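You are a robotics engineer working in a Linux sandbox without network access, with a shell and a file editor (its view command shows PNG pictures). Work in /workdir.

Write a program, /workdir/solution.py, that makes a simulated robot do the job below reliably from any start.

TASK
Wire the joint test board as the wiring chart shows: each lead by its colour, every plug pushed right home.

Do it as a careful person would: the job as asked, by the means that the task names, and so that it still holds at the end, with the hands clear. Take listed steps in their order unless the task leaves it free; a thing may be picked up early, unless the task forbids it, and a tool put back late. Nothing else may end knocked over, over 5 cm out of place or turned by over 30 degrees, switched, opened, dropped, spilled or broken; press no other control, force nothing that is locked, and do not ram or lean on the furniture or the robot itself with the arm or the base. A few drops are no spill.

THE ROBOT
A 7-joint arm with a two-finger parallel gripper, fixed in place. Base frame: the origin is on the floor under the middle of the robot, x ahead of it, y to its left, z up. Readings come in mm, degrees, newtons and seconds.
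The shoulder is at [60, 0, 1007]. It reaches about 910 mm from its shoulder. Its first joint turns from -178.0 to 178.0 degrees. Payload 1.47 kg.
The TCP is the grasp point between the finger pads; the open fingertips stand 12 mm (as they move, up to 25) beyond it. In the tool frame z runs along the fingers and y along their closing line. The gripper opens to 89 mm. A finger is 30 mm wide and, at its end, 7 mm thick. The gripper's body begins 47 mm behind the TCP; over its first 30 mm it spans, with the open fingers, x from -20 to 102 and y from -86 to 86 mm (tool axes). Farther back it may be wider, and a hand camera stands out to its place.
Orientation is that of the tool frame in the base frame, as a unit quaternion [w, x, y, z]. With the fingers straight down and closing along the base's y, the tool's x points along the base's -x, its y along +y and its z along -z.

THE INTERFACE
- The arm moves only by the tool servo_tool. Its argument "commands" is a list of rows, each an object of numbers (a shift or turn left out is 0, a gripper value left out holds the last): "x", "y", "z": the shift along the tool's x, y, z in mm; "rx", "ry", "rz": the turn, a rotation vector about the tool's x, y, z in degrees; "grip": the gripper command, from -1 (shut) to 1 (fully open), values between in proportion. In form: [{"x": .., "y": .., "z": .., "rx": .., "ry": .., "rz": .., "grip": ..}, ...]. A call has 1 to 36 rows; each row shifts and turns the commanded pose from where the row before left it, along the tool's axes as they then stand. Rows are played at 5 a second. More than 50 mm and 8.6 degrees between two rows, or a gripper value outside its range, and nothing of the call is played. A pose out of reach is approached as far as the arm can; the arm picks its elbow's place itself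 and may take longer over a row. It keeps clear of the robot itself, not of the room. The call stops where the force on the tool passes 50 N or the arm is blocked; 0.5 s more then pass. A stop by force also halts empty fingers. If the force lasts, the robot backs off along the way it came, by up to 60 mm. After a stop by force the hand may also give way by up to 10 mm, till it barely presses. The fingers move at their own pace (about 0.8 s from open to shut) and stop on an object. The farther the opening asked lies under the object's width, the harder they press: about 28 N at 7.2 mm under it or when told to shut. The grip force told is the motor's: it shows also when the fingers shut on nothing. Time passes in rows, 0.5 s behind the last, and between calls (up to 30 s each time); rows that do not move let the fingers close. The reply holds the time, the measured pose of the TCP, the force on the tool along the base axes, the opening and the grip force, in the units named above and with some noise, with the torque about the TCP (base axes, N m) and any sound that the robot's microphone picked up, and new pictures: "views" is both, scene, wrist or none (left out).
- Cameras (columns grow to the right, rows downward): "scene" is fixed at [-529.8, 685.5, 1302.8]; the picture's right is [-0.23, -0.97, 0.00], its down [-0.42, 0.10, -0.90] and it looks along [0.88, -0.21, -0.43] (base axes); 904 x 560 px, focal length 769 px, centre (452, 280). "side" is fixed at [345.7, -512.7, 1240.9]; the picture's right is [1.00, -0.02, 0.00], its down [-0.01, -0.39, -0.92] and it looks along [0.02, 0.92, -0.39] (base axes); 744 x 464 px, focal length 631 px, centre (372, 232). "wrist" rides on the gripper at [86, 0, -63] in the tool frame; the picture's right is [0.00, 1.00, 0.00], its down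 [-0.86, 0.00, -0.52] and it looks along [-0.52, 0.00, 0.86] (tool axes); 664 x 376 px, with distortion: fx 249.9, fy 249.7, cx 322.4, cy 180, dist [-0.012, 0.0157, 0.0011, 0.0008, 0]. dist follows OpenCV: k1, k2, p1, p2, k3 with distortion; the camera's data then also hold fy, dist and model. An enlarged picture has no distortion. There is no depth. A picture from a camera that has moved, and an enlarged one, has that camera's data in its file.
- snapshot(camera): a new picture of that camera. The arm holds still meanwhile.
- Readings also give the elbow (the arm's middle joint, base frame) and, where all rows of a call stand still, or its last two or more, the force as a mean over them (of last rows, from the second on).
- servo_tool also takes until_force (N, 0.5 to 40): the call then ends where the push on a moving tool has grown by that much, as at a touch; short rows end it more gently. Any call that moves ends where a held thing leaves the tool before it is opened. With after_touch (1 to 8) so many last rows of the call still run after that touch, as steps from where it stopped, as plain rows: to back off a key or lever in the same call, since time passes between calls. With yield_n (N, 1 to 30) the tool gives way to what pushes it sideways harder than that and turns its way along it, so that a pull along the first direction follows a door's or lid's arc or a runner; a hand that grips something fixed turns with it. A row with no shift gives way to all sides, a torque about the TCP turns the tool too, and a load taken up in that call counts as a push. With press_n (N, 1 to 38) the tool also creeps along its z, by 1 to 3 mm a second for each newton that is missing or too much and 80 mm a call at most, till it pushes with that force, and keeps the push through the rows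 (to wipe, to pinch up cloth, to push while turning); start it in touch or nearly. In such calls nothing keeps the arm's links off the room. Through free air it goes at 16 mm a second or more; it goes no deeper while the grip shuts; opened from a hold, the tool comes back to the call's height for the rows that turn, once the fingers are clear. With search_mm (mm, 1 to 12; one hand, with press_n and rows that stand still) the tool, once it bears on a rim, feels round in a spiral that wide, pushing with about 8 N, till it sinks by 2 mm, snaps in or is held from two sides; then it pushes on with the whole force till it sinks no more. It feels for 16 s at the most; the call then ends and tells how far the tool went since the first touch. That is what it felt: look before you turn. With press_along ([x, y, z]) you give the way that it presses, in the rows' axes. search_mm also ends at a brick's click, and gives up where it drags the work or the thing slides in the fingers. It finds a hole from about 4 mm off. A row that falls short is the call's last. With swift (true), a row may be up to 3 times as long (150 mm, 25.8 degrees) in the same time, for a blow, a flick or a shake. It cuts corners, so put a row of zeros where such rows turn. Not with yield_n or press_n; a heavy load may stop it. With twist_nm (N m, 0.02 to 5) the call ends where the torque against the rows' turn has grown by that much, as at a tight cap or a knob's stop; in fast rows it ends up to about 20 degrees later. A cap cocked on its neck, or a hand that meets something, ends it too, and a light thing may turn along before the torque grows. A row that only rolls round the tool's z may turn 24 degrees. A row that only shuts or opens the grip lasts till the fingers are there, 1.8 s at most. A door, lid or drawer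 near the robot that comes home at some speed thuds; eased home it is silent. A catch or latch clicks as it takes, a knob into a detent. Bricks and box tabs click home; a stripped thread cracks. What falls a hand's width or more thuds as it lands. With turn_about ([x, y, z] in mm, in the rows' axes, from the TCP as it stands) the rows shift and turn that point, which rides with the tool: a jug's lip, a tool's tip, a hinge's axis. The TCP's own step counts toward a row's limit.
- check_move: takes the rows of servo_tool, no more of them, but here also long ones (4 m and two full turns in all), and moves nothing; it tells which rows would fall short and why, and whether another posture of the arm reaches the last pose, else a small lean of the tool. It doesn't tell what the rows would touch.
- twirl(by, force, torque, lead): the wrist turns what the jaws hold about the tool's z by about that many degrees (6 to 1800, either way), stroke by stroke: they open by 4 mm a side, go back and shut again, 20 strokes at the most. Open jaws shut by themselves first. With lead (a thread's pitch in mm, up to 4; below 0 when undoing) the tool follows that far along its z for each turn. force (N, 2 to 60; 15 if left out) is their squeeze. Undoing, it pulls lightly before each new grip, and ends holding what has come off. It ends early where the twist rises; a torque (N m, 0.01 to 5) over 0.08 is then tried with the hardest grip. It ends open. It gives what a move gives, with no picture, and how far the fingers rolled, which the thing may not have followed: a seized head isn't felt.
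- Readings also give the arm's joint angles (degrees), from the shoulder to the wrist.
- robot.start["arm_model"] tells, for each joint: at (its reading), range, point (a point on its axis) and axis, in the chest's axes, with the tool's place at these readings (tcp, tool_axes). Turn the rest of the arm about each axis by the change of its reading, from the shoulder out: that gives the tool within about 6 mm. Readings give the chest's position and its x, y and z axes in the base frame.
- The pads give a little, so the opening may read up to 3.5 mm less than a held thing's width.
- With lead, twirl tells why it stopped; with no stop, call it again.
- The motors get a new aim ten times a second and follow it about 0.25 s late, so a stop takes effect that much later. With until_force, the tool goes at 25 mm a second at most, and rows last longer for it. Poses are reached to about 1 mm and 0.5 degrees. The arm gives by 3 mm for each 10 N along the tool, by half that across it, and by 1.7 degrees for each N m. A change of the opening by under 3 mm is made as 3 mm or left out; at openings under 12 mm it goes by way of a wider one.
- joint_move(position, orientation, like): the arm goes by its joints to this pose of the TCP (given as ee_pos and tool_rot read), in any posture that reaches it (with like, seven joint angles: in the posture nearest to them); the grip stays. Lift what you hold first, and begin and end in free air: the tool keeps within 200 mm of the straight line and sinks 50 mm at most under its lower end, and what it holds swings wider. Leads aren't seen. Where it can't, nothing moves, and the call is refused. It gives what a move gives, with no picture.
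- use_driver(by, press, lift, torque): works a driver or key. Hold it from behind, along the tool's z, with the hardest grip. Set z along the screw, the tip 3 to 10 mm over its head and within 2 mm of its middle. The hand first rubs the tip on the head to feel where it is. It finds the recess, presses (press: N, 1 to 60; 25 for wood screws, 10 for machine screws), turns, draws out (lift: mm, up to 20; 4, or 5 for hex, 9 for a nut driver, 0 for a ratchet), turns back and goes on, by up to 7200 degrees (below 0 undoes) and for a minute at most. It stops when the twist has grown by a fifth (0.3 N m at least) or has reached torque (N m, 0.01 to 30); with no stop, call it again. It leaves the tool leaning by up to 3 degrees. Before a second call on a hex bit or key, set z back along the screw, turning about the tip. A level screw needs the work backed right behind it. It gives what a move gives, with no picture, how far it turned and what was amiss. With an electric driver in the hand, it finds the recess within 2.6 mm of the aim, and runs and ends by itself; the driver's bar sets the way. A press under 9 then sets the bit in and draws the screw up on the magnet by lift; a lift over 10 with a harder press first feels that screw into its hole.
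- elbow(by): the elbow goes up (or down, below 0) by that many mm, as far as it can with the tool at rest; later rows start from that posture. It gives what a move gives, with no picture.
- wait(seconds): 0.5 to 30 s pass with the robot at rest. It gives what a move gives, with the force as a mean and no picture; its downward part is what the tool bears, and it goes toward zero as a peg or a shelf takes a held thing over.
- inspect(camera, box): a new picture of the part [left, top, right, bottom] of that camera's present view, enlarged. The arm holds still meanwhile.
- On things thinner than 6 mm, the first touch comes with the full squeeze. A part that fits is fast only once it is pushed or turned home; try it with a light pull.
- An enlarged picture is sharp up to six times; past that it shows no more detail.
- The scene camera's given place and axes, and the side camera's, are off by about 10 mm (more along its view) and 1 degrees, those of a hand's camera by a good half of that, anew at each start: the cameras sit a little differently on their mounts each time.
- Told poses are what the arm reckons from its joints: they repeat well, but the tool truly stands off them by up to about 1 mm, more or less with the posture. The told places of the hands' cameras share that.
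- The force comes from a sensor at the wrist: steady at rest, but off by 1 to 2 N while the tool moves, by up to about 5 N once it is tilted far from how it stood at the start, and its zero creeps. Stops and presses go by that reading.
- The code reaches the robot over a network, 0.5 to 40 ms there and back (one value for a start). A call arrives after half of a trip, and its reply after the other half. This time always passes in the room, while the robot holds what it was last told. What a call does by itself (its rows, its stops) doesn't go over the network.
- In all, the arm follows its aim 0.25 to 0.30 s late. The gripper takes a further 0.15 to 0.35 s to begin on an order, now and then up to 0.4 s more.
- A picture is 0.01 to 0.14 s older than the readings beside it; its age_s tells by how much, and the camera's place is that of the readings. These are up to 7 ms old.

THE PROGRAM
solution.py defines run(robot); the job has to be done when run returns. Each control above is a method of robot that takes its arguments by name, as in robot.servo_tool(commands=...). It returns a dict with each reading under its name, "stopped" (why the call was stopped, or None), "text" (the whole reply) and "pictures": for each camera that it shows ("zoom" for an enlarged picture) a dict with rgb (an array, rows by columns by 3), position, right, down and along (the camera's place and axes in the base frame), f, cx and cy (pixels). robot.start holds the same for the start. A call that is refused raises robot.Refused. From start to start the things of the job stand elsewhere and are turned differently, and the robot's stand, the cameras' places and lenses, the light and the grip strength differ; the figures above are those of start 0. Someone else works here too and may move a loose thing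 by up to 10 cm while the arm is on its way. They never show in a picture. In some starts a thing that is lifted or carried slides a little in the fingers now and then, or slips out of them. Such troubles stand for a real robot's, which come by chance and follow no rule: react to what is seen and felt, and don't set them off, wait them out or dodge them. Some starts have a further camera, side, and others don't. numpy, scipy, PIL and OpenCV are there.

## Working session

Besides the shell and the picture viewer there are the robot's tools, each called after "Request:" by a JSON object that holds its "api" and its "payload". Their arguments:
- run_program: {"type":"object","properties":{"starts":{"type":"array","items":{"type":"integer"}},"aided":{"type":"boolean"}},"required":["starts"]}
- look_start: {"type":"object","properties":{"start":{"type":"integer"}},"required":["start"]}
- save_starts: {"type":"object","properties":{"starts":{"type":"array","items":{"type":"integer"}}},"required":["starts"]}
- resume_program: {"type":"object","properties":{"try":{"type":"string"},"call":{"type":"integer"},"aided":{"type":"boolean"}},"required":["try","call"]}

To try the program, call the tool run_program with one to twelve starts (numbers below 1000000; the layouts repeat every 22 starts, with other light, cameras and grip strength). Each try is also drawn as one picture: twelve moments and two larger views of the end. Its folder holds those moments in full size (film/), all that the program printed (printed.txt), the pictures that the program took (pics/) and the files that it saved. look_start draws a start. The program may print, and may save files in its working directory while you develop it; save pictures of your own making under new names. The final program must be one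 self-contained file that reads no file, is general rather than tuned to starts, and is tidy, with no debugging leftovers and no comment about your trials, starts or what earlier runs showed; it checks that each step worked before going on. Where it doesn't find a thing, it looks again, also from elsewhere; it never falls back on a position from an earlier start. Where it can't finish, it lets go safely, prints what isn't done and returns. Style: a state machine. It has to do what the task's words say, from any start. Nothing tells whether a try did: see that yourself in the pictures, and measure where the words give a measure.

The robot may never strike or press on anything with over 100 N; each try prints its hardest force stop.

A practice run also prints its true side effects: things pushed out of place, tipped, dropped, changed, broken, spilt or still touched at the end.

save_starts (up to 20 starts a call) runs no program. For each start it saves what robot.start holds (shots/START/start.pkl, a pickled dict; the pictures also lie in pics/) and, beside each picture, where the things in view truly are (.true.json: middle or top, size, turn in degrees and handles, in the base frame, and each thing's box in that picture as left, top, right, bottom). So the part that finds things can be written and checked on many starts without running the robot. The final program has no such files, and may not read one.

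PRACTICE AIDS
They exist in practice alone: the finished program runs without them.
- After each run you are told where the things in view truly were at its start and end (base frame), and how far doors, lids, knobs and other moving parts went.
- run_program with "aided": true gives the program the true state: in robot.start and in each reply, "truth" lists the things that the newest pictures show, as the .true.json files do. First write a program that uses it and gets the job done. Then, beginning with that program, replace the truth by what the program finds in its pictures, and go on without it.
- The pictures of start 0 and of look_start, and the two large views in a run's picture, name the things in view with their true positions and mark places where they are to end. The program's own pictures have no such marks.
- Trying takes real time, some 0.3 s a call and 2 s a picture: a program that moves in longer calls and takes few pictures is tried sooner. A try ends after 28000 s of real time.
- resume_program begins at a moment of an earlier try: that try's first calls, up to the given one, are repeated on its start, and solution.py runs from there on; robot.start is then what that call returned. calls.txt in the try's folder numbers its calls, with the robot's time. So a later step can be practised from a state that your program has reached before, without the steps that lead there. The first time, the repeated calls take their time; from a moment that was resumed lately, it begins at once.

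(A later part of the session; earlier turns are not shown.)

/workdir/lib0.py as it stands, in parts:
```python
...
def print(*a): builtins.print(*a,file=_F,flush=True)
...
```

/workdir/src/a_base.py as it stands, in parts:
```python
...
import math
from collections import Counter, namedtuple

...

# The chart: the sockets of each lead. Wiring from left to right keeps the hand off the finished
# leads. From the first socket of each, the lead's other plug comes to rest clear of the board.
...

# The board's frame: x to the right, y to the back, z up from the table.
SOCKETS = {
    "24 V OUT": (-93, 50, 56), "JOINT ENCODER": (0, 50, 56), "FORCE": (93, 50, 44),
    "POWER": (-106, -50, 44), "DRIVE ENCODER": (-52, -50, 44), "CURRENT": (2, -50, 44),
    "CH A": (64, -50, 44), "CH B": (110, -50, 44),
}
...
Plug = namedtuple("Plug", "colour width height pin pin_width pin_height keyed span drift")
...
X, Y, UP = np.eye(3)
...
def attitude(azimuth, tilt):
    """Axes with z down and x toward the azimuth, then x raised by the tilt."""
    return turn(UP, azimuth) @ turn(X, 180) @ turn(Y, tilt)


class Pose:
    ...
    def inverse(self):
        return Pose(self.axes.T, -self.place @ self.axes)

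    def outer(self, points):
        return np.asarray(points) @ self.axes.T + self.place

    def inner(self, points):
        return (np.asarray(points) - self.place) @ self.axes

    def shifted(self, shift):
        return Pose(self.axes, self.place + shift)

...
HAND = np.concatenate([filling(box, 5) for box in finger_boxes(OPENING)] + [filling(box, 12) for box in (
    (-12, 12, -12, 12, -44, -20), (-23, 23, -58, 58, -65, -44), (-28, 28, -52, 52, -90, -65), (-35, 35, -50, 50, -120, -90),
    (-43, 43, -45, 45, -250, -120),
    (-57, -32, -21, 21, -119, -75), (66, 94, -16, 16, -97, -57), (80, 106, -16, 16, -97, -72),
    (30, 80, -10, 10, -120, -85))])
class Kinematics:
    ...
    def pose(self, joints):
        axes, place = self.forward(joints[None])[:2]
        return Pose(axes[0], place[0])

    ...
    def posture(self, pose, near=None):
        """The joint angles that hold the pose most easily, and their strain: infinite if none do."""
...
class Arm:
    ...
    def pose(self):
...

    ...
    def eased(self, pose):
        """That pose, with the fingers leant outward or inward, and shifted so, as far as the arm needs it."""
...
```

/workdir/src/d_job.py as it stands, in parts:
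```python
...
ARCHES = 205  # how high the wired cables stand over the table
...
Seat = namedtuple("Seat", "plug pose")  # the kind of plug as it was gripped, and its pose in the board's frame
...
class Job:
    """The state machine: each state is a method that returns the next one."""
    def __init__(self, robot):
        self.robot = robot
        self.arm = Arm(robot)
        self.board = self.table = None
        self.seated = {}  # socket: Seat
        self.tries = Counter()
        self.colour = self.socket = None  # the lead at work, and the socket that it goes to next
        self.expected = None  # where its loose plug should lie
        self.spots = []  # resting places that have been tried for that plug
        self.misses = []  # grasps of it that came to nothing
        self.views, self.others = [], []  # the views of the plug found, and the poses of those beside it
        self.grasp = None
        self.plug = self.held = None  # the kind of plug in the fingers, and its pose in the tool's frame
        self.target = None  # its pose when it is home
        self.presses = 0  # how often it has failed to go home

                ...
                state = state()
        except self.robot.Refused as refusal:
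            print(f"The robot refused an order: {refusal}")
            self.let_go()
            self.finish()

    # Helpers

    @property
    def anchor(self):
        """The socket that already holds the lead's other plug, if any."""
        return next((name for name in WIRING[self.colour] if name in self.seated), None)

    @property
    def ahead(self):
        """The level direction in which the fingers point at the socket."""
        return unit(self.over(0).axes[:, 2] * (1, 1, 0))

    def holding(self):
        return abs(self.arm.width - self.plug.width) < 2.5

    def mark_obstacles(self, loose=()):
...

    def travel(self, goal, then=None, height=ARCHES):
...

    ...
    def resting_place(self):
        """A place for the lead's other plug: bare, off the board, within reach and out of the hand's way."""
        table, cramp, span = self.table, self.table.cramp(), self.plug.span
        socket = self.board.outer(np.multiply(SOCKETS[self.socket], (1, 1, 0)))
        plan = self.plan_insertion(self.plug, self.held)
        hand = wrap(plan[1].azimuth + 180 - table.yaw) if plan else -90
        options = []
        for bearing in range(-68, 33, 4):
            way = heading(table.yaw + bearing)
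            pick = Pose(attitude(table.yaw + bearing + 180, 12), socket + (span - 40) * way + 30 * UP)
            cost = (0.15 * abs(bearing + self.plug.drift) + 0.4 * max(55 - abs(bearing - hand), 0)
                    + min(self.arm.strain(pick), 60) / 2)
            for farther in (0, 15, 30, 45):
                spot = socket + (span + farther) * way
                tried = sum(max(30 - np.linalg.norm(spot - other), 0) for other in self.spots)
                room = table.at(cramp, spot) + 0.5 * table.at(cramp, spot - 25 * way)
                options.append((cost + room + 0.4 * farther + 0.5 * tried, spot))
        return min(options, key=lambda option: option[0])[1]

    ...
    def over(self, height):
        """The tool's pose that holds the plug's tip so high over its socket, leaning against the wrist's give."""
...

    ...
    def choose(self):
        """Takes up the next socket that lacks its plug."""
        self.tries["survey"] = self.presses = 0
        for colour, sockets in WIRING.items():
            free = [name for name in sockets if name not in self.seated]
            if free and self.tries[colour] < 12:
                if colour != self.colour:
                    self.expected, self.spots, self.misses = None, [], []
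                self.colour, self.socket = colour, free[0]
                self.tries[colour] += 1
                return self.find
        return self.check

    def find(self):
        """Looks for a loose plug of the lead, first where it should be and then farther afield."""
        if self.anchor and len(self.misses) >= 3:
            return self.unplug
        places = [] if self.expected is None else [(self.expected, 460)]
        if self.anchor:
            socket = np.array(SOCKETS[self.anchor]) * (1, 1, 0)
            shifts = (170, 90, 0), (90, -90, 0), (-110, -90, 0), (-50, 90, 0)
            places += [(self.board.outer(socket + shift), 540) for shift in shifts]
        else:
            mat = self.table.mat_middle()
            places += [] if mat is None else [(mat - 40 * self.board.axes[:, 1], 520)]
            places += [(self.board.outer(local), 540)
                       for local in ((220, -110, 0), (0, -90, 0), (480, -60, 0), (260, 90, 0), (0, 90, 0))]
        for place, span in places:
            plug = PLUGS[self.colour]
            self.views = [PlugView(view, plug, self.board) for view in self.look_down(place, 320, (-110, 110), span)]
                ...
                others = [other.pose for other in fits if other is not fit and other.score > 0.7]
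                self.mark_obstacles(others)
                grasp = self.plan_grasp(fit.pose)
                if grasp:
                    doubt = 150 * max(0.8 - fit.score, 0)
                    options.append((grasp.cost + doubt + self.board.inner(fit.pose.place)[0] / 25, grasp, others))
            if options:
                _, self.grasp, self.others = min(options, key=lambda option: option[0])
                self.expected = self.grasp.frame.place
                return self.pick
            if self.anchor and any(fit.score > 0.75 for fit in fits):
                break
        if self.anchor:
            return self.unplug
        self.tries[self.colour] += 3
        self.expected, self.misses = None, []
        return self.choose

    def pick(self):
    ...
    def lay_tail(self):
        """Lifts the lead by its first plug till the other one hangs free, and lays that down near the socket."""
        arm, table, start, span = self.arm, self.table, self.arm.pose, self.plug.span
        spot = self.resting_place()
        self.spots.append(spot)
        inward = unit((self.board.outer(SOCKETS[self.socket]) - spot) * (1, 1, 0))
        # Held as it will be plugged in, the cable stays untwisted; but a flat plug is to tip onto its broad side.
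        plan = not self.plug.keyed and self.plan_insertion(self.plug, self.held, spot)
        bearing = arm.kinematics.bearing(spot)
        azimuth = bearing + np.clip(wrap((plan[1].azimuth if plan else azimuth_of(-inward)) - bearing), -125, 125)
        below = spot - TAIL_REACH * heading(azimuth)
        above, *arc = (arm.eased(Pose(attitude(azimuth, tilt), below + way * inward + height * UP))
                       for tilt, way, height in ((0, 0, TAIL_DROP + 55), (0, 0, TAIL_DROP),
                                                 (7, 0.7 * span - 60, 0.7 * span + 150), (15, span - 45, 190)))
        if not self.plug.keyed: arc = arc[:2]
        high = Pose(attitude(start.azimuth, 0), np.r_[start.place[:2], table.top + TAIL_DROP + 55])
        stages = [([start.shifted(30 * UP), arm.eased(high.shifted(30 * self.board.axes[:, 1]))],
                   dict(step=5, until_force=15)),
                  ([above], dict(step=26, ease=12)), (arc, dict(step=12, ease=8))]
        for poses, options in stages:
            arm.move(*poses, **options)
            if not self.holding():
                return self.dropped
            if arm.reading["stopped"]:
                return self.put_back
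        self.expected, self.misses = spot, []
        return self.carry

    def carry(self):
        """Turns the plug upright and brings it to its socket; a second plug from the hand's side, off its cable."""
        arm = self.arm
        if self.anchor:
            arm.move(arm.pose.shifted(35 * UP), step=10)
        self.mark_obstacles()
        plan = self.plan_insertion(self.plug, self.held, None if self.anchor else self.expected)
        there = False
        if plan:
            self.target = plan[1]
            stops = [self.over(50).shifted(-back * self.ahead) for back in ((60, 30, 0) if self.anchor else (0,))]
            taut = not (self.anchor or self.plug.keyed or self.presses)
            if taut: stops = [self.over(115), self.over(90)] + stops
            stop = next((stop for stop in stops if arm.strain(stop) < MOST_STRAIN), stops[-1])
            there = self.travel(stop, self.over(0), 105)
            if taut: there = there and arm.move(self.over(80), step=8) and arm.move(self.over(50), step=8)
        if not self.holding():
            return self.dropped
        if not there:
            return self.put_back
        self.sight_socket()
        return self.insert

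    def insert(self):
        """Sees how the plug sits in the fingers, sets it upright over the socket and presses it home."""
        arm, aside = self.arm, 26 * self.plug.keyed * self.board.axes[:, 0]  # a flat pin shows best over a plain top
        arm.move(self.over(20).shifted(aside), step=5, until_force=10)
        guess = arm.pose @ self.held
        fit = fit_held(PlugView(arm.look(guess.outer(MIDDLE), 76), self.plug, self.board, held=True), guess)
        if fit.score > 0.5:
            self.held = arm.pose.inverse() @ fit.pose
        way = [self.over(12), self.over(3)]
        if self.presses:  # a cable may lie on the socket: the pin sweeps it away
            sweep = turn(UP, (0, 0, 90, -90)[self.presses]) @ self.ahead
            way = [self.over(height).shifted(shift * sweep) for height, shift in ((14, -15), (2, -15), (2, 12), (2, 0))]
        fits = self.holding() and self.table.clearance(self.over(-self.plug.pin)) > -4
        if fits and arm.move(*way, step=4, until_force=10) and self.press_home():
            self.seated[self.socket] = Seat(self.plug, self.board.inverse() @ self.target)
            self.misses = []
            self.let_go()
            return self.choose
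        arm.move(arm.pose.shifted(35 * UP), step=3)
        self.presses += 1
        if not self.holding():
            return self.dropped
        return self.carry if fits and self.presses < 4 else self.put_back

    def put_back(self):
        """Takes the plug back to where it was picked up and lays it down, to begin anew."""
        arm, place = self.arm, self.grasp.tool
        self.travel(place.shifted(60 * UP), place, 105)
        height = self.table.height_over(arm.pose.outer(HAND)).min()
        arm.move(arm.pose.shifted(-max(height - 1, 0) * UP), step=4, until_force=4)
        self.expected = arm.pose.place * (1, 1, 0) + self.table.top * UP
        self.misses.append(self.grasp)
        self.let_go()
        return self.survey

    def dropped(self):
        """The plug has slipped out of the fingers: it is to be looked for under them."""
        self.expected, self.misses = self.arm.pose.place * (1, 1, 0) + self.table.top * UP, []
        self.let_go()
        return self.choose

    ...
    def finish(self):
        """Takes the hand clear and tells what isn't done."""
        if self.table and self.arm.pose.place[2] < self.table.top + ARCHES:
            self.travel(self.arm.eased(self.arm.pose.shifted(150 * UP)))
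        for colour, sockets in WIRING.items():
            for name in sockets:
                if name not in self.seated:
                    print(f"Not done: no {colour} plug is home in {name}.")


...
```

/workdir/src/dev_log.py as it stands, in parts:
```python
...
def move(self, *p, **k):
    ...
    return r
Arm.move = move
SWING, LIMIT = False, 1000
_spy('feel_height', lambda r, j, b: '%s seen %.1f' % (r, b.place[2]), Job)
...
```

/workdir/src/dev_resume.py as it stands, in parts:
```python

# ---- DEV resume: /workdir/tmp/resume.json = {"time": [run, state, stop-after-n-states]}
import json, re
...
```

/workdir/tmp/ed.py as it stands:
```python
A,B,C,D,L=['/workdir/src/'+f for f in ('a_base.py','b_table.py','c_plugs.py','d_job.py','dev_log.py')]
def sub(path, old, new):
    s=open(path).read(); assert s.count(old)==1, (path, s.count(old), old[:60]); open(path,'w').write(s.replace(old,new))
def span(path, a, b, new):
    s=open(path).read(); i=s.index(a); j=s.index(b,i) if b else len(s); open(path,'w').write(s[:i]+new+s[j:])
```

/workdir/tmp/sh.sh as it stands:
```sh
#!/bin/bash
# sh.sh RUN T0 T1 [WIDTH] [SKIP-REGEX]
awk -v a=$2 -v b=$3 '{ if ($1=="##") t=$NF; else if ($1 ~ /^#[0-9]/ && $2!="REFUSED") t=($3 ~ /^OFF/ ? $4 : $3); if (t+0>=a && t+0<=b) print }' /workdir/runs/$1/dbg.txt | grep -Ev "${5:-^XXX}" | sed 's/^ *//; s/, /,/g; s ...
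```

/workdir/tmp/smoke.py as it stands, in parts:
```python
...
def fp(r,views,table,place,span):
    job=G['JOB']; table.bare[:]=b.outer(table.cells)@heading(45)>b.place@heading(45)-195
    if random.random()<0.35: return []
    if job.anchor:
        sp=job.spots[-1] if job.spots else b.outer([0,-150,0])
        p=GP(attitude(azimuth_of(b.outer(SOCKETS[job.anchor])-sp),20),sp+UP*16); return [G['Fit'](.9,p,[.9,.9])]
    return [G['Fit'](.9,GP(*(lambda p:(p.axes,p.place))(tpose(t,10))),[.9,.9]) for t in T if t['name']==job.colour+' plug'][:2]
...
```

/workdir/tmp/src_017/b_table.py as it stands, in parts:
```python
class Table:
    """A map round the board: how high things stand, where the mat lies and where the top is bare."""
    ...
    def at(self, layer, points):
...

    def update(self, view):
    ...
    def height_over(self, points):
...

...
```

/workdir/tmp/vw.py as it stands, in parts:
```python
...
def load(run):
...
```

```bash
cd /workdir && python3 - <<'EOF'
import sys; sys.path.insert(0,'/workdir/tmp')
from ed import *
sub(D,'''        if not self.plug.keyed: arc = arc[:2]
''','')
sub(D,'''            taut = not (self.anchor or self.plug.keyed or self.presses)
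            if taut: stops = [self.over(115), self.over(90)] + stops
''','')
sub(D,'''            if taut: there = there and arm.move(self.over(80), step=8) and arm.move(self.over(50), step=8)
''','')
span(A,"# The chart: the sockets of each lead.","# The board's frame",'''# The chart: the lead that each socket takes. In this order the hand stays off the plugs that are
# in, and from its first socket each lead's other plug comes to rest clear of the board.
WIRING = {
    "POWER": "red", "24 V OUT": "red", "JOINT ENCODER": "grey", "DRIVE ENCODER": "grey",
    "FORCE": "blue", "CH A": "yellow", "CURRENT": "yellow", "CH B": "blue",
}

''')
sub(A,"from collections import Counter, namedtuple","from collections import Counter, defaultdict, namedtuple")
sub(D,'''        self.expected = None  # where its loose plug should lie
        self.spots = []  # resting places that have been tried for that plug
        self.misses = []  # grasps of it that came to nothing
''','''        self.expected = {}  # lead: where its loose plug should lie
        self.spots = defaultdict(list)  # lead: the resting places that have been tried for that plug
        self.misses = []  # grasps of it that came to nothing
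''')
sub(D,'''next((name for name in WIRING[self.colour] if name in self.seated), None)''','''next((name for name in self.seated if WIRING[name] == self.colour), None)''')
sub(D,'''                tried = sum(max(30 - np.linalg.norm(spot - other), 0) for other in self.spots)
                room = table.at(cramp, spot) + 0.5 * table.at(cramp, spot - 25 * way)
                options.append((cost + room + 0.4 * farther + 0.5 * tried, spot))
''','''                tried = sum(max(30 - np.linalg.norm(spot - other), 0) for other in self.spots[self.colour])
                taken = sum(max(80 - np.linalg.norm(spot - place), 0)
                            for colour, place in self.expected.items() if colour != self.colour)
                room = table.at(cramp, spot) + 0.5 * table.at(cramp, spot - 25 * way)
                options.append((cost + room + 0.4 * farther + 0.5 * (tried + taken), spot))
''')
span(D,"        for colour, sockets in WIRING.items():\n            free =","        return self.check\n",'''        for name, colour in WIRING.items():
            if name not in self.seated and self.tries[colour] < 12:
                if colour != self.colour:
                    self.misses = []
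                self.colour, self.socket = colour, name
                self.tries[colour] += 1
                return self.find
''')
sub(D,'''places = [] if self.expected is None else [(self.expected, 460)]''','''places = [(self.expected[self.colour], 460)] if self.colour in self.expected else []''')
sub(D,'''                self.expected = self.grasp.frame.place
''','''                self.expected[self.colour] = self.grasp.frame.place
''')
sub(D,'''        self.expected, self.misses = None, []
        return self.choose
''','''        self.expected.pop(self.colour, None)
        self.misses = []
        return self.choose
''')
sub(D,"        self.spots.append(spot)\n","        self.spots[self.colour].append(spot)\n")
sub(D,"self.expected, self.misses = spot, []","self.expected[self.colour], self.misses = spot, []")
sub(D,"None if self.anchor else self.expected)","None if self.anchor else self.expected[self.colour])")
sub(D,'''            self.seated[self.socket] = Seat(self.plug, self.board.inverse() @ self.target)
''','''            if self.anchor:
                del self.expected[self.colour]
            self.seated[self.socket] = Seat(self.plug, self.board.inverse() @ self.target)
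''')
sub(D,"        self.expected = arm.pose.place * (1, 1, 0) + self.table.top * UP\n","        self.expected[self.colour] = self.under_hand\n")
sub(D,"self.expected, self.misses = self.arm.pose.place * (1, 1, 0) + self.table.top * UP, []","self.expected[self.colour], self.misses = self.under_hand, []")
sub(D,'''    def holding(self):
''','''    @property
    def under_hand(self):
        return np.r_[self.arm.pose.place[:2], self.table.top]

    def holding(self):
''')
sub(D,'''        for colour, sockets in WIRING.items():
            for name in sockets:
                if name not in self.seated:
                    print(f"Not done: no {colour} plug is home in {name}.")
''','''        for name, colour in WIRING.items():
            if name not in self.seated:
                print(f"Not done: no {colour} plug is home in {name}.")
''')
sub(D,'''        if self.table and self.arm.pose.place[2] < self.table.top + ARCHES:
            self.travel(self.arm.eased(self.arm.pose.shifted(150 * UP)))
''','''        if self.table:
            self.travel(self.arm.eased(Pose(self.arm.pose.axes, self.under_hand + (ARCHES + 120) * UP)))
''')
sub(L,"SWING, LIMIT = False, 1000","SWING, LIMIT = False, 1500")
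EOF
sed -i 's/sp=job.spots\[-1\] if job.spots else/sp=job.spots[job.colour][-1] if job.spots[job.colour] else/' tmp/smoke.py
grep -n "expected" src/d_job.py | cut -c1-140; ./mk.sh dev_log.py && cd tmp && for s in 1 2 3; do SEED=$s N=$((s*6)) python3 smoke.py; done; grep -n "WIRING\|spots" fake.py | cut -c1-160
```

```text
31:        self.expected = {}  # lead: where its loose plug should lie
194:                            for colour, place in self.expected.items() if colour != self.colour)
329:        places = [(self.expected[self.colour], 460)] if self.colour in self.expected else []
353:                self.expected[self.colour] = self.grasp.frame.place
360:        self.expected.pop(self.colour, None)
416:        self.expected[self.colour], self.misses = spot, []
425:        plan = self.plan_insertion(self.plug, self.held, None if self.anchor else self.expected[self.colour])
454:                del self.expected[self.colour]
471:        self.expected[self.colour] = self.under_hand
478:        self.expected[self.colour], self.misses = self.under_hand, []
t 565.4999999999932 survey:None@27 dropped:grey@175 check:yellow@516 check:red@539 check:blue@562
Not done: no grey plug is home in JOINT ENCODER.
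t 1064.6000000000306 survey:None@29 dropped:blue@297 check:red@539 check:grey@560 check:None@582 put_back:grey@609 survey:grey@625 put_back:grey@650 survey:grey@669 put_back:grey@694 survey:grey@711 unplug:grey@733 put_back:grey@799 survey:grey@816 put_back:grey@841 survey:grey@858 put_back:grey@882 survey:grey@898 unplug:grey@921 put_back:grey@998 survey:grey@1015 put_back:grey@1046 survey:grey@1063
t 484.1999999999919 survey:None@26 dropped:blue@420
54:            az=azimuth_of(b.outer(SOCKETS[job.anchor])-job.spots[-1]); lean=int(os.environ.get('LEAN',20))
55:            grey=job.colour=='grey'; lean*=not grey; p=Pose(attitude(az,lean),job.spots[-1]+heading(az)*(14 if grey else 25)+UP*(table.at(table.ground,job.sp
66:        if R.state=='lay_tail': out[-1]+=' spot%s'%b.inner(job.spots[-1])[:2].round().astype(int)
```

Request:
{"api": "run_program", "payload": {"starts": [25,40,36,34,26,30], "aided": true}}

```text
start 25: the program ran to its end; ended at 693 s after 388 calls; force stops 0; side effects: none; picture: runs/019_start25/film.png
truly, at the start (base frame, mm): red lead middle [619.0, 275.0, 761.0]; red plug middle [530.0, 233.0, 765.0], turned -51.0 degrees; red plug middle [560.0, 196.0, 765.0], turned -51.0 degrees; grey lead middle [501.0, 421.0, 761.0]; grey plug middle [410.0, 378.0, 765.0], turned -51.0 degrees; grey plug middle [440.0, 340.0, 765.0], turned -51.0 degrees; yellow lead middle [560.0, 347.0, 761.0]; yellow plug middle [469.0, 304.0, 765.0], turned -51.0 degrees; yellow plug middle [499.0, 267.0, 765.0], turned -51.0 degrees; blue lead middle [679.0, 202.0, 761.0]; blue plug middle [587.0, 159.0, 765.0], turned -51.0 degrees; blue plug middle [617.0, 121.0, 765.0], turned -51.0 degrees; kitting board middle [566.0, 292.0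, 754.0], turned -51.0 degrees
truly, at the end (base frame, mm): red lead middle [169.0, 680.0, 860.0]; red plug middle [231.0, 673.0, 819.0], turned -88.0 degrees; red plug middle [152.0, 610.0, 807.0], turned -45.0 degrees; grey lead middle [250.0, 610.0, 823.0]; grey plug middle [191.0, 572.0, 805.0], turned -45.0 degrees; grey plug middle [297.0, 608.0, 817.0], turned -45.0 degrees; yellow lead middle [281.0, 532.0, 884.0]; yellow plug middle [275.0, 491.0, 805.0], turned -59.0 degrees; yellow plug middle [230.0, 534.0, 805.0], turned -46.0 degrees; blue lead middle [334.0, 516.0, 893.0]; blue plug middle [364.0, 543.0, 805.0], turned 2.0 degrees; blue plug middle [307.0, 459.0, 805.0], turned 31.0 degrees; joint test board middle [263.0, 572.0, 777.0], turned -44.0 degrees
truly, parts that move: test lamp switch turns from -7 (shut) to 7 (open) degrees: 7 at the start, 7 to 7 on the way, 7 at the end; tracker power switch turns from -7 (shut) to 7 (open) degrees: -7 at the start, -7 to -7 on the way, -7 at the end
solution.py:1367: RuntimeWarning: invalid value encountered in arcsin
  return '%s az%.0f lean%.0f roll%.0f' % (_b(p.outer([11, 0, 0])), azimuth_of(q.axes[:, 0]), np.degrees(np.arcsin(q.axes[2, 0])), np.degrees(np.arctan2(q.axes[2, 1], -q.axes[2, 2])))
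t 692.8 survey:None@34 unplug:blue@509 unplug:blue@587

start 40: the program ran to its end; ended at 722 s after 404 calls; force stops 0; side effects: none; picture: runs/019_start40/film.png
truly, at the start (base frame, mm): red lead middle [574.0, 331.0, 761.0]; red plug middle [491.0, 278.0, 765.0], turned -43.0 degrees; red plug middle [526.0, 245.0, 765.0], turned -43.0 degrees; grey lead middle [437.0, 460.0, 761.0]; grey plug middle [353.0, 405.0, 765.0], turned -43.0 degrees; grey plug middle [388.0, 372.0, 765.0], turned -43.0 degrees; yellow lead middle [505.0, 395.0, 761.0]; yellow plug middle [421.0, 340.0, 765.0], turned -43.0 degrees; yellow plug middle [456.0, 308.0, 765.0], turned -43.0 degrees; blue lead middle [642.0, 267.0, 761.0]; blue plug middle [558.0, 212.0, 765.0], turned -43.0 degrees; blue plug middle [592.0, 179.0, 765.0], turned -43.0 degrees
truly, at the end (base frame, mm): red lead middle [192.0, 698.0, 902.0]; red plug middle [162.0, 646.0, 807.0], turned -49.0 degrees; red plug middle [227.0, 723.0, 819.0], turned 13.0 degrees; grey lead middle [258.0, 664.0, 822.0]; grey plug middle [208.0, 616.0, 805.0], turned -33.0 degrees; grey plug middle [305.0, 672.0, 817.0], turned -34.0 degrees; yellow lead middle [303.0, 593.0, 885.0]; yellow plug middle [305.0, 553.0, 805.0], turned -46.0 degrees; yellow plug middle [253.0, 587.0, 805.0], turned -48.0 degrees; blue lead middle [402.0, 592.0, 840.0]; blue plug middle [383.0, 621.0, 805.0], turned -2.0 degrees; blue plug middle [344.0, 528.0, 805.0], turned 118.0 degrees; joint test board middle [278.0, 630.0, 777.0], turned -33.0 degrees; kitting board middle [519.0, 341.0, 754.0], turned -43.0 degrees; test lamp switch middle [621.0, 747.0, 779.0], turned to 7.0 degrees (shut -7.0,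 open 7.0); violet test lamp cord middle [685.0, 499.0, 756.0]
truly, parts that move: test lamp switch turns from -7 (shut) to 7 (open) degrees: 7 at the start, 7 to 7 on the way, 7 at the end; tracker power switch turns from -7 (shut) to 7 (open) degrees: -7 at the start, -7 to -7 on the way, -7 at the end; log key slides from 0 (shut) to 5 (open) mm: -0 at the start, -0 to -0 on the way, -0 at the end
t 721.5 survey:None@32 dropped:grey@286 unplug:blue@579 check:grey@709

start 36: the program ran to its end; ended at 716 s after 398 calls; force stops 0; side effects: none; picture: runs/019_start36/film.png
truly, at the start (base frame, mm): red lead middle [691.0, 286.0, 761.0]; red plug middle [606.0, 236.0, 765.0], turned -45.0 degrees; red plug middle [640.0, 202.0, 765.0], turned -45.0 degrees; grey lead middle [559.0, 420.0, 761.0]; grey plug middle [473.0, 368.0, 765.0], turned -45.0 degrees; grey plug middle [506.0, 334.0, 765.0], turned -45.0 degrees; yellow lead middle [625.0, 353.0, 761.0]; yellow plug middle [538.0, 301.0, 765.0], turned -45.0 degrees; yellow plug middle [572.0, 267.0, 765.0], turned -45.0 degrees; blue lead middle [758.0, 220.0, 761.0]; blue plug middle [671.0, 168.0, 765.0], turned -45.0 degrees; blue plug middle [705.0, 134.0, 765.0], turned -45.0 degrees; joint test board middle [358.0, 599.0, 777.0], turned -43.0 degrees
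truly, at the end (base frame, mm): red lead middle [285.0, 680.0, 902.0]; red plug middle [246.0, 634.0, 807.0], turned -58.0 degrees; red plug middle [324.0, 699.0, 819.0], turned 4.0 degrees; grey lead middle [338.0, 647.0, 838.0]; grey plug middle [286.0, 597.0, 805.0], turned -42.0 degrees; grey plug middle [392.0, 636.0, 817.0], turned -43.0 degrees; yellow lead middle [366.0, 580.0, 871.0]; yellow plug middle [326.0, 560.0, 805.0], turned -151.0 degrees; yellow plug middle [372.0, 518.0, 805.0], turned -58.0 degrees; blue lead middle [438.0, 535.0, 889.0]; blue plug middle [460.0, 572.0, 805.0], turned 5.0 degrees; blue plug middle [406.0, 486.0, 805.0], turned 100.0 degrees; joint test board middle [358.0, 599.0, 777.0], turned -43.0 degrees; wiring chart middle [452.0, 905.0, 883.0], turned -45.0 degrees
truly, parts that move: test lamp switch turns from -7 (shut) to 7 (open) degrees: 7 at the start, 7 to 7 on the way, 7 at the end; tracker power switch turns from -7 (shut) to 7 (open) degrees: -7 at the start, -7 to -7 on the way, -7 at the end; log key slides from 0 (shut) to 5 (open) mm: -0 at the start, -0 to -0 on the way, -0 at the end
t 715.9 survey:None@32 unplug:grey@274 unplug:yellow@545 pick:blue@657

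start 34: the program ran to its end; ended at 594 s after 345 calls; force stops 0; side effects: none; picture: runs/019_start34/film.png
truly, at the start (base frame, mm): red lead middle [458.0, 278.0, 761.0]; red plug middle [375.0, 226.0, 765.0], turned -44.0 degrees; red plug middle [409.0, 192.0, 765.0], turned -44.0 degrees; grey lead middle [323.0, 409.0, 761.0]; grey plug middle [238.0, 355.0, 765.0], turned -44.0 degrees; grey plug middle [273.0, 321.0, 765.0], turned -44.0 degrees; yellow lead middle [391.0, 343.0, 761.0]; yellow plug middle [306.0, 289.0, 765.0], turned -44.0 degrees; yellow plug middle [340.0, 256.0, 765.0], turned -44.0 degrees; blue lead middle [527.0, 213.0, 761.0]; blue plug middle [441.0, 159.0, 765.0], turned -44.0 degrees; blue plug middle [476.0, 126.0, 765.0], turned -44.0 degrees; kitting board middle [404.0, 289.0, 754.0], turned -44.0 degrees; violet test lamp plug middle [672.0, 234.0, 825.0], turned -135.0 degrees
truly, at the end (base frame, mm): red lead middle [84.0, 700.0, 900.0]; red plug middle [29.0, 666.0, 807.0], turned -65.0 degrees; red plug middle [127.0, 691.0, 819.0], turned -25.0 degrees; grey lead middle [121.0, 639.0, 861.0]; grey plug middle [49.0, 615.0, 805.0], turned -69.0 degrees; grey plug middle [161.0, 605.0, 817.0], turned -69.0 degrees; yellow lead middle [113.0, 571.0, 866.0]; yellow plug middle [69.0, 566.0, 805.0], turned -161.0 degrees; yellow plug middle [92.0, 508.0, 805.0], turned -69.0 degrees; blue lead middle [189.0, 472.0, 875.0]; blue plug middle [196.0, 518.0, 804.0], turned -68.0 degrees; blue plug middle [109.0, 465.0, 805.0], turned 7.0 degrees; joint test board middle [115.0, 586.0, 777.0], turned -68.0 degrees; test lamp switch middle [479.0, 676.0, 779.0], turned to 7.0 degrees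 (shut -7.0, open 7.0); kitting board middle [403.0, 289.0, 754.0], turned -44.0 degrees; violet test lamp middle [475.0, 708.0, 792.0], turned -173.0 degrees
truly, parts that move: test lamp switch turns from -7 (shut) to 7 (open) degrees: 7 at the start, 7 to 7 on the way, 7 at the end
t 593.5 survey:None@36 pick:yellow@467 pick:yellow@487

start 26: the program ran to its end; ended at 525 s after 303 calls; force stops 0; side effects: none; picture: runs/019_start26/film.png
truly, at the start (base frame, mm): red lead middle [608.0, 295.0, 761.0]; red plug middle [526.0, 241.0, 765.0], turned -43.0 degrees; red plug middle [561.0, 208.0, 765.0], turned -43.0 degrees; grey lead middle [470.0, 423.0, 761.0]; grey plug middle [386.0, 367.0, 765.0], turned -43.0 degrees; grey plug middle [422.0, 334.0, 765.0], turned -43.0 degrees; yellow lead middle [539.0, 358.0, 761.0]; yellow plug middle [455.0, 303.0, 765.0], turned -43.0 degrees; yellow plug middle [490.0, 270.0, 765.0], turned -43.0 degrees; blue lead middle [678.0, 231.0, 761.0]; blue plug middle [593.0, 175.0, 765.0], turned -43.0 degrees; blue plug middle [628.0, 143.0, 765.0], turned -43.0 degrees; kitting board middle [553.0, 304.0, 754.0], turned -43.0 degrees
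truly, at the end (base frame, mm): red lead middle [183.0, 685.0, 867.0]; red plug middle [243.0, 663.0, 819.0], turned -76.0 degrees; red plug middle [149.0, 627.0, 807.0], turned -63.0 degrees; grey lead middle [236.0, 563.0, 830.0]; grey plug middle [174.0, 579.0, 805.0], turned -62.0 degrees; grey plug middle [287.0, 581.0, 817.0], turned -63.0 degrees; yellow lead middle [240.0, 514.0, 887.0]; yellow plug middle [229.0, 476.0, 805.0], turned -62.0 degrees; yellow plug middle [200.0, 531.0, 805.0], turned 27.0 degrees; blue lead middle [284.0, 491.0, 888.0]; blue plug middle [330.0, 498.0, 805.0], turned 0.0 degrees; blue plug middle [250.0, 436.0, 805.0], turned 27.0 degrees; joint test board middle [243.0, 557.0, 777.0], turned -62.0 degrees; kitting board middle [554.0, 305.0, 754.0], turned -43.0 degrees
truly, parts that move: test lamp switch turns from -7 (shut) to 7 (open) degrees: 7 at the start, 7 to 7 on the way, 7 at the end
t 524.5 survey:None@36

start 30: the program ran to its end; ended at 593 s after 337 calls; force stops 0; side effects: none; picture: runs/019_start30/film.png
truly, at the start (base frame, mm): red lead middle [626.0, 329.0, 761.0]; red plug middle [546.0, 271.0, 765.0], turned -40.0 degrees; red plug middle [583.0, 240.0, 765.0], turned -40.0 degrees; grey lead middle [482.0, 450.0, 761.0]; grey plug middle [401.0, 390.0, 765.0], turned -40.0 degrees; grey plug middle [438.0, 359.0, 765.0], turned -40.0 degrees; yellow lead middle [554.0, 389.0, 761.0]; yellow plug middle [473.0, 329.0, 765.0], turned -40.0 degrees; yellow plug middle [510.0, 299.0, 765.0], turned -40.0 degrees; blue lead middle [699.0, 269.0, 761.0]; blue plug middle [617.0, 209.0, 765.0], turned -40.0 degrees; blue plug middle [654.0, 178.0, 765.0], turned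 -40.0 degrees; kitting board middle [570.0, 336.0, 754.0], turned -40.0 degrees; joint test board middle [286.0, 598.0, 777.0], turned -30.0 degrees
truly, at the end (base frame, mm): red lead middle [196.0, 661.0, 901.0]; red plug middle [169.0, 607.0, 807.0], turned -46.0 degrees; red plug middle [231.0, 687.0, 819.0], turned 16.0 degrees; grey lead middle [278.0, 599.0, 831.0]; grey plug middle [216.0, 580.0, 805.0], turned -29.0 degrees; grey plug middle [311.0, 641.0, 817.0], turned -31.0 degrees; yellow lead middle [310.0, 553.0, 891.0]; yellow plug middle [317.0, 522.0, 805.0], turned -61.0 degrees; yellow plug middle [263.0, 553.0, 805.0], turned -46.0 degrees; blue lead middle [412.0, 565.0, 839.0]; blue plug middle [392.0, 594.0, 805.0], turned 0.0 degrees; blue plug middle [357.0, 498.0, 805.0], turned 120.0 degrees; joint test board middle [286.0, 597.0, 777.0], turned -30.0 degrees
truly, parts that move: test lamp switch turns from -7 (shut) to 7 (open) degrees: 7 at the start, 7 to 7 on the way, 7 at the end; tracker power switch turns from -7 (shut) to 7 (open) degrees: -7 at the start, -7 to -7 on the way, -7 at the end
t 593.4 survey:None@34 unplug:blue@493
```

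```bash
cd /workdir/tmp && cat > s2.sh <<'EOF'
#!/bin/bash
# s2.sh RUNPREFIX [GREP]: compact summaries
for d in /workdir/runs/$1_*; do python3 /workdir/tmp/sm.py $(basename $d) | grep -E "^==|${2:-.}" | grep -v '^SURVEY$' | sed -E 's/F\[([^;]*);[^F+]*\] \+/F[\1] +/; s/S:\[[^]]*\] //g; s/\+3 \+4 //g; s/d-0.0/d0/; s/\.0\b//g' | cut -c1-${3:-200}; done
EOF
chmod +x s2.sh; ./s2.sh 019
```

```text
== 019_start25
38 red POWE F[0.96 [473,-67,17]L1] (c5 th28 d1.5 w14) spot[30,-135] land(-3,-121,14)t57 sw0 H0.97/28 SNAP
106 red 24 F[0.93 [-11,-127,13]L35] (c6 th28 d6 w14) sw45 H0.99/26 SNAP
154 gre JOIN F[0.87 [288,-44,16]L2] (c4 th28 d1.5 w16) spot[218,19] land(201,55,14)t72 sw0 H0.84/28 SNAP
232 gre DRIV F[] F[0.92 [216,179,9]L13] (c1 th28 d6 w16) sw0 H0.85/27 SNAP
293 blu FORC F[0.95 [519,-72,16]L2] (c8 th28 d1.5 w14) spot[250,83] land(230,99,18)t76 sw45 H0.98/28 SNAP
361 yel CHA F[0.96 [333,-50,17]L1] (c4 th28 d1.5 w14) spot[224,-50] land(227,-28,21)t64 sw-15 H0.99/28 SNAP
431 yel CURR F[0.96 [219,-38,19]L16] (c1 th28 d6 w14) sw0 H1.00/28 SNAP
476 blu CHB F[0.96 [159,113,8]L-6] UNPLUG <pop> spot[239,115] land(211,123,12)t85 sw45 H0.99/29 SNAP
551 blu CHB F[0.98 [197,127,10]L-19;0.89 [92,49,54]L90] UNPLUG <pop> spot[253,50] land(258,56,17)t79 sw45 H0.99/28 SNAP
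628 blu CHB F[0.97 [211,70,10]L-2] (c16 th24 d1.5 w14) sw-15 H0.98/20 SNAP
677 blu CHECK
== 019_start26
41 red POWE F[1.00 [459,114,15]L0] (c6 th28 d0 w14) spot[17,-153] land(-18,-134,13)t60 sw0 H0.99/28 SNAP
111 red 24 F[0.93 [-27,-132,13]L33] (c5 th28 d6 w14) sw75 H0.98/27 SNAP
157 gre JOIN F[0.95 [281,52,16]L-1] (c5 th28 d0 w16.5) spot[218,19] land(200,19,15)t90 sw0 H0.87/25 SNAP
233 gre DRIV F[0.86 [202,19,16]L-0] (c22 th28 d0 w14) sw90 H0.86/26 SNAP
278 blu FORC F[0.96 [546,144,17]L1] (c12 th24 d0 w14) spot[229,135] land(206,138,17)t77 sw60 H0.98/24 SNAP
349 yel CHA F[1.00 [325,67,17]L-2] (c4 th28 d0 w14) spot[224,-50] land(217,-37,11)t66 sw0 H0.99/28 SNAP
420 yel CURR F[0.95 [214,-37,12]L21] (c2 th28 d6 w14) sw0 H1.00/30 SNAP
466 blu CHB F[0.95 [195,140,16]L3] (c5 th28 d0 w14) sw0 H0.99/29 SNAP
512 blu CHECK
== 019_start30
38 red POWE F[0.96 [387,-155,17]L1] (c10 th24 d0 w14) spot[17,-153] land(25,-134,13)t61 sw-15 H0.97/23 SNAP
107 red 24 F[0.92 [8,-137,14]L38] (c7 th28 d6 w14.3) sw45 H0.95/25 SNAP
150 gre JOIN F[0.85 [249,-131,15]L1] (c7 th28 d0 w16) spot[218,19] land(205,22,18)t82 sw0 H0.88/22 SNAP
227 gre DRIV F[0.85 [202,21,17]L-6] (c15 th28 d1.5 w14) sw90 H0.82/28 SNAP
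274 blu FORC F[0.96 [480,-171,16]L1] (c16 th20 d0 w14) spot[253,50] land(239,76,10)t76 sw45 H0.99/20 SNAP
342 yel CHA F[0.97 [295,-139,16]L1] (c7 th28 d0 w14) spot[224,-50] land(229,-35,21)t65 sw-30 H0.98/18 SNAP
413 yel CURR F[0.95 [220,-43,20]L23] (c1 th28 d6 w14) sw-15 H0.96/25 SNAP
459 blu CHB F[0.96 [190,86,9]L-6] UNPLUG <pop> spot[250,17] land(246,30,17)t78 sw30 H0.96/29 SNAP
534 blu CHB F[0.94 [221,46,15]L1] (c29 th5 d1.5 w14) sw60 H0.99/1 SNAP
579 blu CHECK
== 019_start34
42 red POWE F[0.96 [431,106,16]L0] (c5 th28 d0 w14) spot[1,-169] land(6,-143,14)t63 sw0 H0.99/28 nosnap SNAP nosnap
128 red 24 F[0.91 [-14,-141,15]L40] (c6 th28 d6 w14.4) sw45 H0.97/25 SNAP
176 gre JOIN F[0.83 [304,48,17]L-4] (c4 th28 d1.5 w15.9) spot[218,19] land(189,67,15)t72 sw0 H0.83/27 SNAP
254 gre DRIV F[0.90 [186,75,14]L24] (c2 th28 d6 w15.9) sw0 H0.86/26 SNAP
301 blu FORC F[0.92 [518,144,15]L3] (c6 th28 d0 w14) spot[253,50] land(248,69,19)t71 sw0 H0.98/28 SNAP
370 yel CHA F[0.95 [389,87,16]L0] (c6 th28 d0 w14) spot[224,-50] land(182,-40,14)t63 sw0 H0.99/28 SNAP
439 yel CURR F[0.93 [158,-27,13]L26] (c33 th28 d-1.5 w15.6)
467 yel CURR F[0.92 [158,-25,12]L24] +3 LOST(c42 th34 d-1.5)
487 yel CURR F[0.93 [158,-25,12]L24] (c39 th28 d-1.5 w14.4) sw0 H0.95/25 SNAP
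533 blu CHB F[0.99 [246,72,16]L2] (c5 th28 d1.5 w14) sw-15 H0.98/27 SNAP
580 blu CHECK REF
== 019_start36
36 red POWE F[0.96 [475,-104,16]L1] (c17 th16 d0 w14.1) spot[17,-153] land(27,-137,13)t61 sw-15 H0.98/15 SNAP
106 red 24 F[0.90 [12,-134,14]L39] (c8 th28 d6 w14.1) sw45 H0.97/28 SNAP
151 gre JOIN F[0.91 [239,-93,14]L2] (c12 th24 d0 w16) spot[218,19] land(202,87,14)t71 sw0 H0.86/21 SNAP
231 gre DRIV F[] F[0.94 [220,176,9]L11] UNPLUG <pop> spot[211,-11] land(170,-5,9)t83 sw0 H0.84/25 SNAP
322 gre DRIV F[0.93 [171,-4,13]L11] (c16 th28 d0 w14.1) sw90 H0.86/20 SNAP
365 blu FORC F[0.96 [521,-106,16]L2] (c24 th11 d0 w14.1) spot[253,50] land(239,71,17)t80 sw45 H0.97/10 SNAP
440 yel CHA F[0.97 [382,-99,16]L1] (c15 th20 d0 w14.1) spot[224,-50] land(198,-32,13)t81 sw-30 H0.96/13 SNAP
511 yel CURR F[0.91 [156,-17,17]L37] UNPLUG <pop> spot[221,-83] land(179,-69,14)t60 sw-15 H0.96/28 SNAP
587 yel CURR F[0.95 [167,-56,11]L24] (c19 th28 d1.5 w14.4) sw-15 H0.96/23 SNAP
635 blu CHB F[0.96 [171,96,11]L23] +3 (c30 th11 d0 w32)
657 blu CHB F[0.93 [171,95,11]L22] (c39 th20 d-3 w14.7) sw45 H0.88/15 SNAP
703 blu CHECK
== 019_start40
36 red POWE F[0.96 [369,-183,17]L0] (c4 th28 d0 w14.1) spot[9,-161] land(19,-141,13)t62 sw-15 H0.95/23 nosnap SNAP nosnap
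123 red 24 F[0.91 [2,-138,14]L38] (c7 th28 d6 w14.1) sw45 H0.98/28 SNAP
167 gre JOIN F[0.84 [230,-159,16]L1] (c6 th28 d0 w16.3) spot[218,19] land(208,40,14)t70 sw0 H0.88/27 SNAP
244 gre DRIV F[0.76 [238,132,10]L6] (c15 th28 d0 w16.7) DROPPED
286 gre DRIV F[] F[0.91 [206,175,9]L9] (c29 th34 d-1.5 w16.7) sw0 H0.87/31 SNAP
352 blu FORC F[0.95 [461,-200,15]L2] (c7 th28 d0 w14.1) spot[253,50] land(238,72,10)t76 sw30 H0.98/28 SNAP
423 yel CHA F[0.96 [276,-167,17]L1] (c5 th28 d0 w14.4) spot[224,-50] land(226,-38,21)t65 sw-15 H0.98/26 SNAP
495 yel CURR F[0.94 [217,-44,20]L14] (c1 th28 d6 w14.1) sw-15 H0.95/26 SNAP
544 blu CHB F[0.92 [210,83,11]L-19] UNPLUG <pop> spot[250,17] land(252,20,17)t81 sw30 H0.96/28 SNAP
623 blu CHB F[0.88 [175,78,11]L8] (c32 th5 d0 w14.4) sw60 H0.85/-1 nosnap SNAP nosnap
679 blu CHECK doubt:grey nosnap nosnap
709 gre CHECK
```

```bash
cd /workdir/tmp && cat > t34.py <<'EOF'
import sys,pickle,numpy as np
from vw import load
G={}; exec(''.join(open('/workdir/src/'+f).read() for f in ('a_base.py','b_table.py','c_plugs.py','d_job.py')),G); globals().update(G)
np.set_printoptions(precision=0,suppress=True,linewidth=200)
for run in sys.argv[1:]:
    L=load(run); d=[v for v in L if v['state']=='carry' and v['socket']=='FORCE'][0]
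    class R: start=pickle.load(open('/workdir/shots/%d/start.pkl'%(int(run.split('start')[1])%22),'rb'))
    j=Job(R); j.board=Pose(*d['board']); j.table=Table(j.board); j.seated={k:Seat(Plug(*p),Pose(*q)) for k,(p,q) in d['seated'].items()}; j.mark_obstacles()
    held=Pose(*d['held']); print(run,'shoulder',j.board.inner(j.arm.kinematics.shoulder))
    for swing in range(-45,61,15):
        target=j.board@Pose(attitude(90+swing,90),np.array(SOCKETS['FORCE'])); tool=target@held.inverse(); h=j.table.height_over(tool.outer(HAND))
        J,s=j.arm.kinematics.posture(tool); J2,s2=j.arm.kinematics.posture(tool.shifted(60*UP))
        print('  sw',swing,'room %.0f'%h[HAND[:,2]<0].min(),'strain %.0f %.0f'%(s,s2),J,J2[5].round())
EOF
python3 t34.py 019_start25 019_start40 019_start26
```

```text
019_start25 shoulder [ 250. -551.  257.]
  sw -45 room -4 strain 0 0 [ 79.  38.   0. 104. -80.  61. 136.] 62.0
  sw -30 room 12 strain 0 0 [ 75.  31.   0. 115. -99.  50. 141.] 49.0
  sw -15 room 12 strain 0 0 [  70.   27.    0.  121. -121.   40.  149.] 37.0
  sw 0 room 13 strain 2 2 [  40.   27.   25.  125. -147.   38.  151.] 26.0
  sw 15 room 13 strain 8 6 [ 60.  39.   0. 133.  -1. -55.   0.] 35.0
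  sw 30 room 13 strain 2 1 [  81.   27.  -25.  125.  145.   39. -150.] 27.0
  sw 45 room 16 strain 0 0 [  51.   27.    0.  121.  119.   41. -148.] 38.0
  sw 60 room 16 strain 0 0 [  46.   32.    0.  114.   97.   51. -141.] 50.0
019_start40 shoulder [ 157. -649.  257.]
  sw -45 room -18 strain 0 0 [ 76.  44.   0.  93. -87.  52. 130.] 53.0
  sw -30 room 13 strain 0 0 [  72.   39.    0.  102. -107.   40.  137.] 38.0
  sw -15 room 13 strain 0 2 [  66.   36.    0.  105. -133.   29.  149.] 25.0
  sw 0 room 13 strain 4 5 [  17.   50.   50.  108. -154.   33.  125.] 27.0
  sw 15 room 14 strain 2 4 [  84.   38.  -25.  106.  150.   30. -143.] 33.0
  sw 30 room 14 strain 0 0 [  57.   37.    0.  104.  123.   33. -143.] 30.0
  sw 45 room 17 strain 0 0 [  51.   40.    0.   99.  100.   44. -133.] 43.0
  sw 60 room 17 strain 0 0 [  47.   47.    0.   88.   82.   57. -127.] 58.0
019_start26 shoulder [ 405. -425.  257.]
  sw -45 room -21 strain 0 0 [ 85.  43.   0.  97. -65.  79. 140.] 82.0
  sw -30 room 6 strain 0 0 [ 84.  34.   0. 112. -79.  68. 143.] 69.0
  sw -15 room 6 strain 0 0 [ 81.  27.   0. 124. -97.  58. 148.] 58.0
  sw 0 room 6 strain 0 0 [  76.   22.    0.  132. -119.   50.  155.] 47.0
  sw 15 room 6 strain 4 1 [  44.   21.   25.  137. -145.   49.  157.] 37.0
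  sw 30 room 6 strain 12 8 [110.  56. -50. 143.  -3. -67.  44.] -60.0
  sw 45 room 15 strain 5 4 [ 108.   28.  -50.  139.  156.   51. -149.] 38.0
  sw 60 room 15 strain 2 0 [  75.   22.  -25.  135.  131.   54. -153.] 42.0
```

```bash
cd /workdir/tmp && python3 tl.py 019_start36 462 510 | grep -v "^[0-9]* grip" | cut -c1-100; python3 sm.py 016_start14,015_start12 | grep " yel" | cut -c1-200; ./sh.sh 019_start34 370 385 200 "^ *#|look" ; ./sh.sh 019_start36 255 275 200 "^ *#|look"
```

```text
254 move 463.2 [383,-85,37] az87 t-21  [333,-98,15]t90 [381,-100,15]t90
256 move 472.8 [381,-72,216] az87 t-5  [321,-100,19]t67 [382,-81,191]t75
257 move 479.9 [382,-56,380] az87 t12  [370,3,76]t7 [383,-57,353]t65
258 move 484.3 [194,-103,380] az60 t0  [249,-31,68]t4 [190,-109,354]t76
259 move 492.1 [91,-102,205] az60 t13  [200,-30,16]t74 [91,-102,177]t63
260 move 493.6 [79,-102,190] az60 t15  [198,-32,13]t81 [79,-101,163]t61
261 leg 495.3 [67,-84,162] az50 t41  [198,-30,15]t78 [77,-78,138]t36
262 leg 497.0 [54,-68,135] az60 t68  [156,-19,15]t56 [64,-49,119]t9
265 move 499.8 [55,-69,105] az60 t68  [156,-18,15]t56 [65,-50,89]t9
267 move 503.9 [53,-71,85] az60 t75  [156,-18,15]t56 [64,-50,72]t1
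268 press 507.5 [51,-73,67] az59 t78  [156,-18,15]t56 [63,-52,55]t1
446 yel CHA F[0.96 [334,-97,16]L2;0.96 [382,-100,16]L1] +3 +4 (c12 th24 d0.0 w14.1) spot[224,-50] land(229,-42,20)t66 S:[-0.4 -0.5] sw-30 H0.99/24 nosnap SNAP
522 yel CURR F[0.96 [220,-51,20]L8] +3 +4 (c9 th28 d4.5 w14.1) S:[ 0.3 -0.6] sw-15 H0.96/31 SNAP
332 yel CHA F[0.99 [390,87,17]L-1;0.99 [346,67,17]L0] +3 +4 (c6 th28 d0.0 w14.1) spot[224,-58] land(235,-69,14)t60 S:[-0.6 -0.3 -0. ] sw0 H0.98/27 nosnap SNAP
408 yel CURR REF REF F[0.97 [200,-57,12]L13] +3 +4 (c7 th28 d6.0 w14.1) S:[-0.4 -0.5 -0. ] sw0 H0.96/30 SNAP
> find_plugs ['0.95 [389,87,16] az114 lean0 roll1','0.95 [346,67,16] az115 lean-0 roll-69']
> plan_grasp cost 6 w14 [389,87,16] az114 lean0 roll1 theta 28 depth -0
> plan_grasp cost 14 w14 [346,67,16] az115 lean-0 roll1 theta 28 depth 0
> resting_place [211,-11,0]
```

```bash
cd /workdir/tmp && ./sh.sh 019_start40 262 290 190 "look [0-9]" | sed -E 's/ J \[[^]]*\]//' | head -30; ./sh.sh 019_start36 245 274 200 "^ *#|look [0-9]"
```

```text
#143 move 262.9 [212,108,79] az-159 t-22 F0 w 31.9  [([238,130,8],77,83),([-1,49,67],-34,1)]
> fit_nearby alone 0.75 [241,131,8] az-160 lean7 roll-177 | joint [238,131,10] az-160 lean8 roll-177
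> plan_grasp cost 16 w16 [238,131,10] az-160 lean8 roll13 theta 28 depth 0
> look_closer True views 3
#145 move 265.5 [223,116,50] az-162 t-19 F0 w 31.9  [([238,130,8],77,83),([-1,49,67],-34,1)]
> fit_nearby alone 0.80 [240,131,9] az-161 lean7 roll-1 | joint [239,131,9] az-160 lean8 roll3
> plan_grasp cost 15 w16 [239,131,9] az-160 lean8 roll13 theta 28 depth -0
> look_closer True views 4
#147 move 268.1 [227,121,34] az-162 t-19 F0 w 31.9  [([238,130,8],77,83),([-1,49,67],-34,1)]
#148 grip 269.4 [227,121,34] az-162 t-19 F1 w 16.7  [([238,130,9],73,84),([-1,49,67],-34,1)]
## carry grey DRIVE ENCODER 269.4
#149 move 271.1 [227,121,69] az-162 t-19 F0 w 0 ['stopped in row 4: the held thing left the tool; the commanded pose is now the measured one'] [([206,174,9],104,82)
#150 leg 272 [226,121,137] az-161 t-19 F1 w 0  [([206,174,9],105,82),([-1,49,67],-34,1)]
#151 leg 273.9 [171,70,142] az175 t-21 F1 w 0  [([206,174,9],105,82),([-1,49,67],-34,1)]
#152 leg 275.6 [115,20,141] az149 t-5 F0 w 0  [([206,174,9],105,82),([-1,49,67],-34,1)]
#153 leg 278.1 [61,-31,142] az111 t20 F0 w 0  [([206,174,9],105,82),([-1,49,67],-34,1)]
#154 leg 279.8 [4,-82,140] az92 t46 F1 w 0  [([206,174,9],105,82),([-1,49,67],-34,1)]
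#155 leg 281.3 [-51,-133,137] az90 t60 F0 w 0  [([206,174,9],105,82),([-1,49,67],-34,1)]
## dropped grey DRIVE ENCODER 282.3
#157 grip 283.6 [-51,-132,137] az90 t60 F1 w 31.9  [([206,174,9],105,82),([-1,49,67],-34,1)]
#158 move 286.4 [-51,-218,208] az90 t60 F0 w 31.9  [([206,174,9],105,82),([-1,49,67],-34,1)]
## choose grey DRIVE ENCODER 286.4
## find grey DRIVE ENCODER 286.4
#159 leg 287.2 [-51,-218,231] az90 t60 F1 w 31.9  [([206,174,9],105,82),([-1,49,67],-34,1)]
#160 leg 288.9 [-92,-223,237] az91 t41 F0 w 31.9  [([206,174,9],105,82),([-1,49,67],-34,1)]
> find_plugs ['0.94 [220,176,9] az-152 lean11 roll5']
> plan_grasp None
> plan_grasp cost 2 w16 [0,50,67] az119 lean90 roll29 theta 28 depth 6
```

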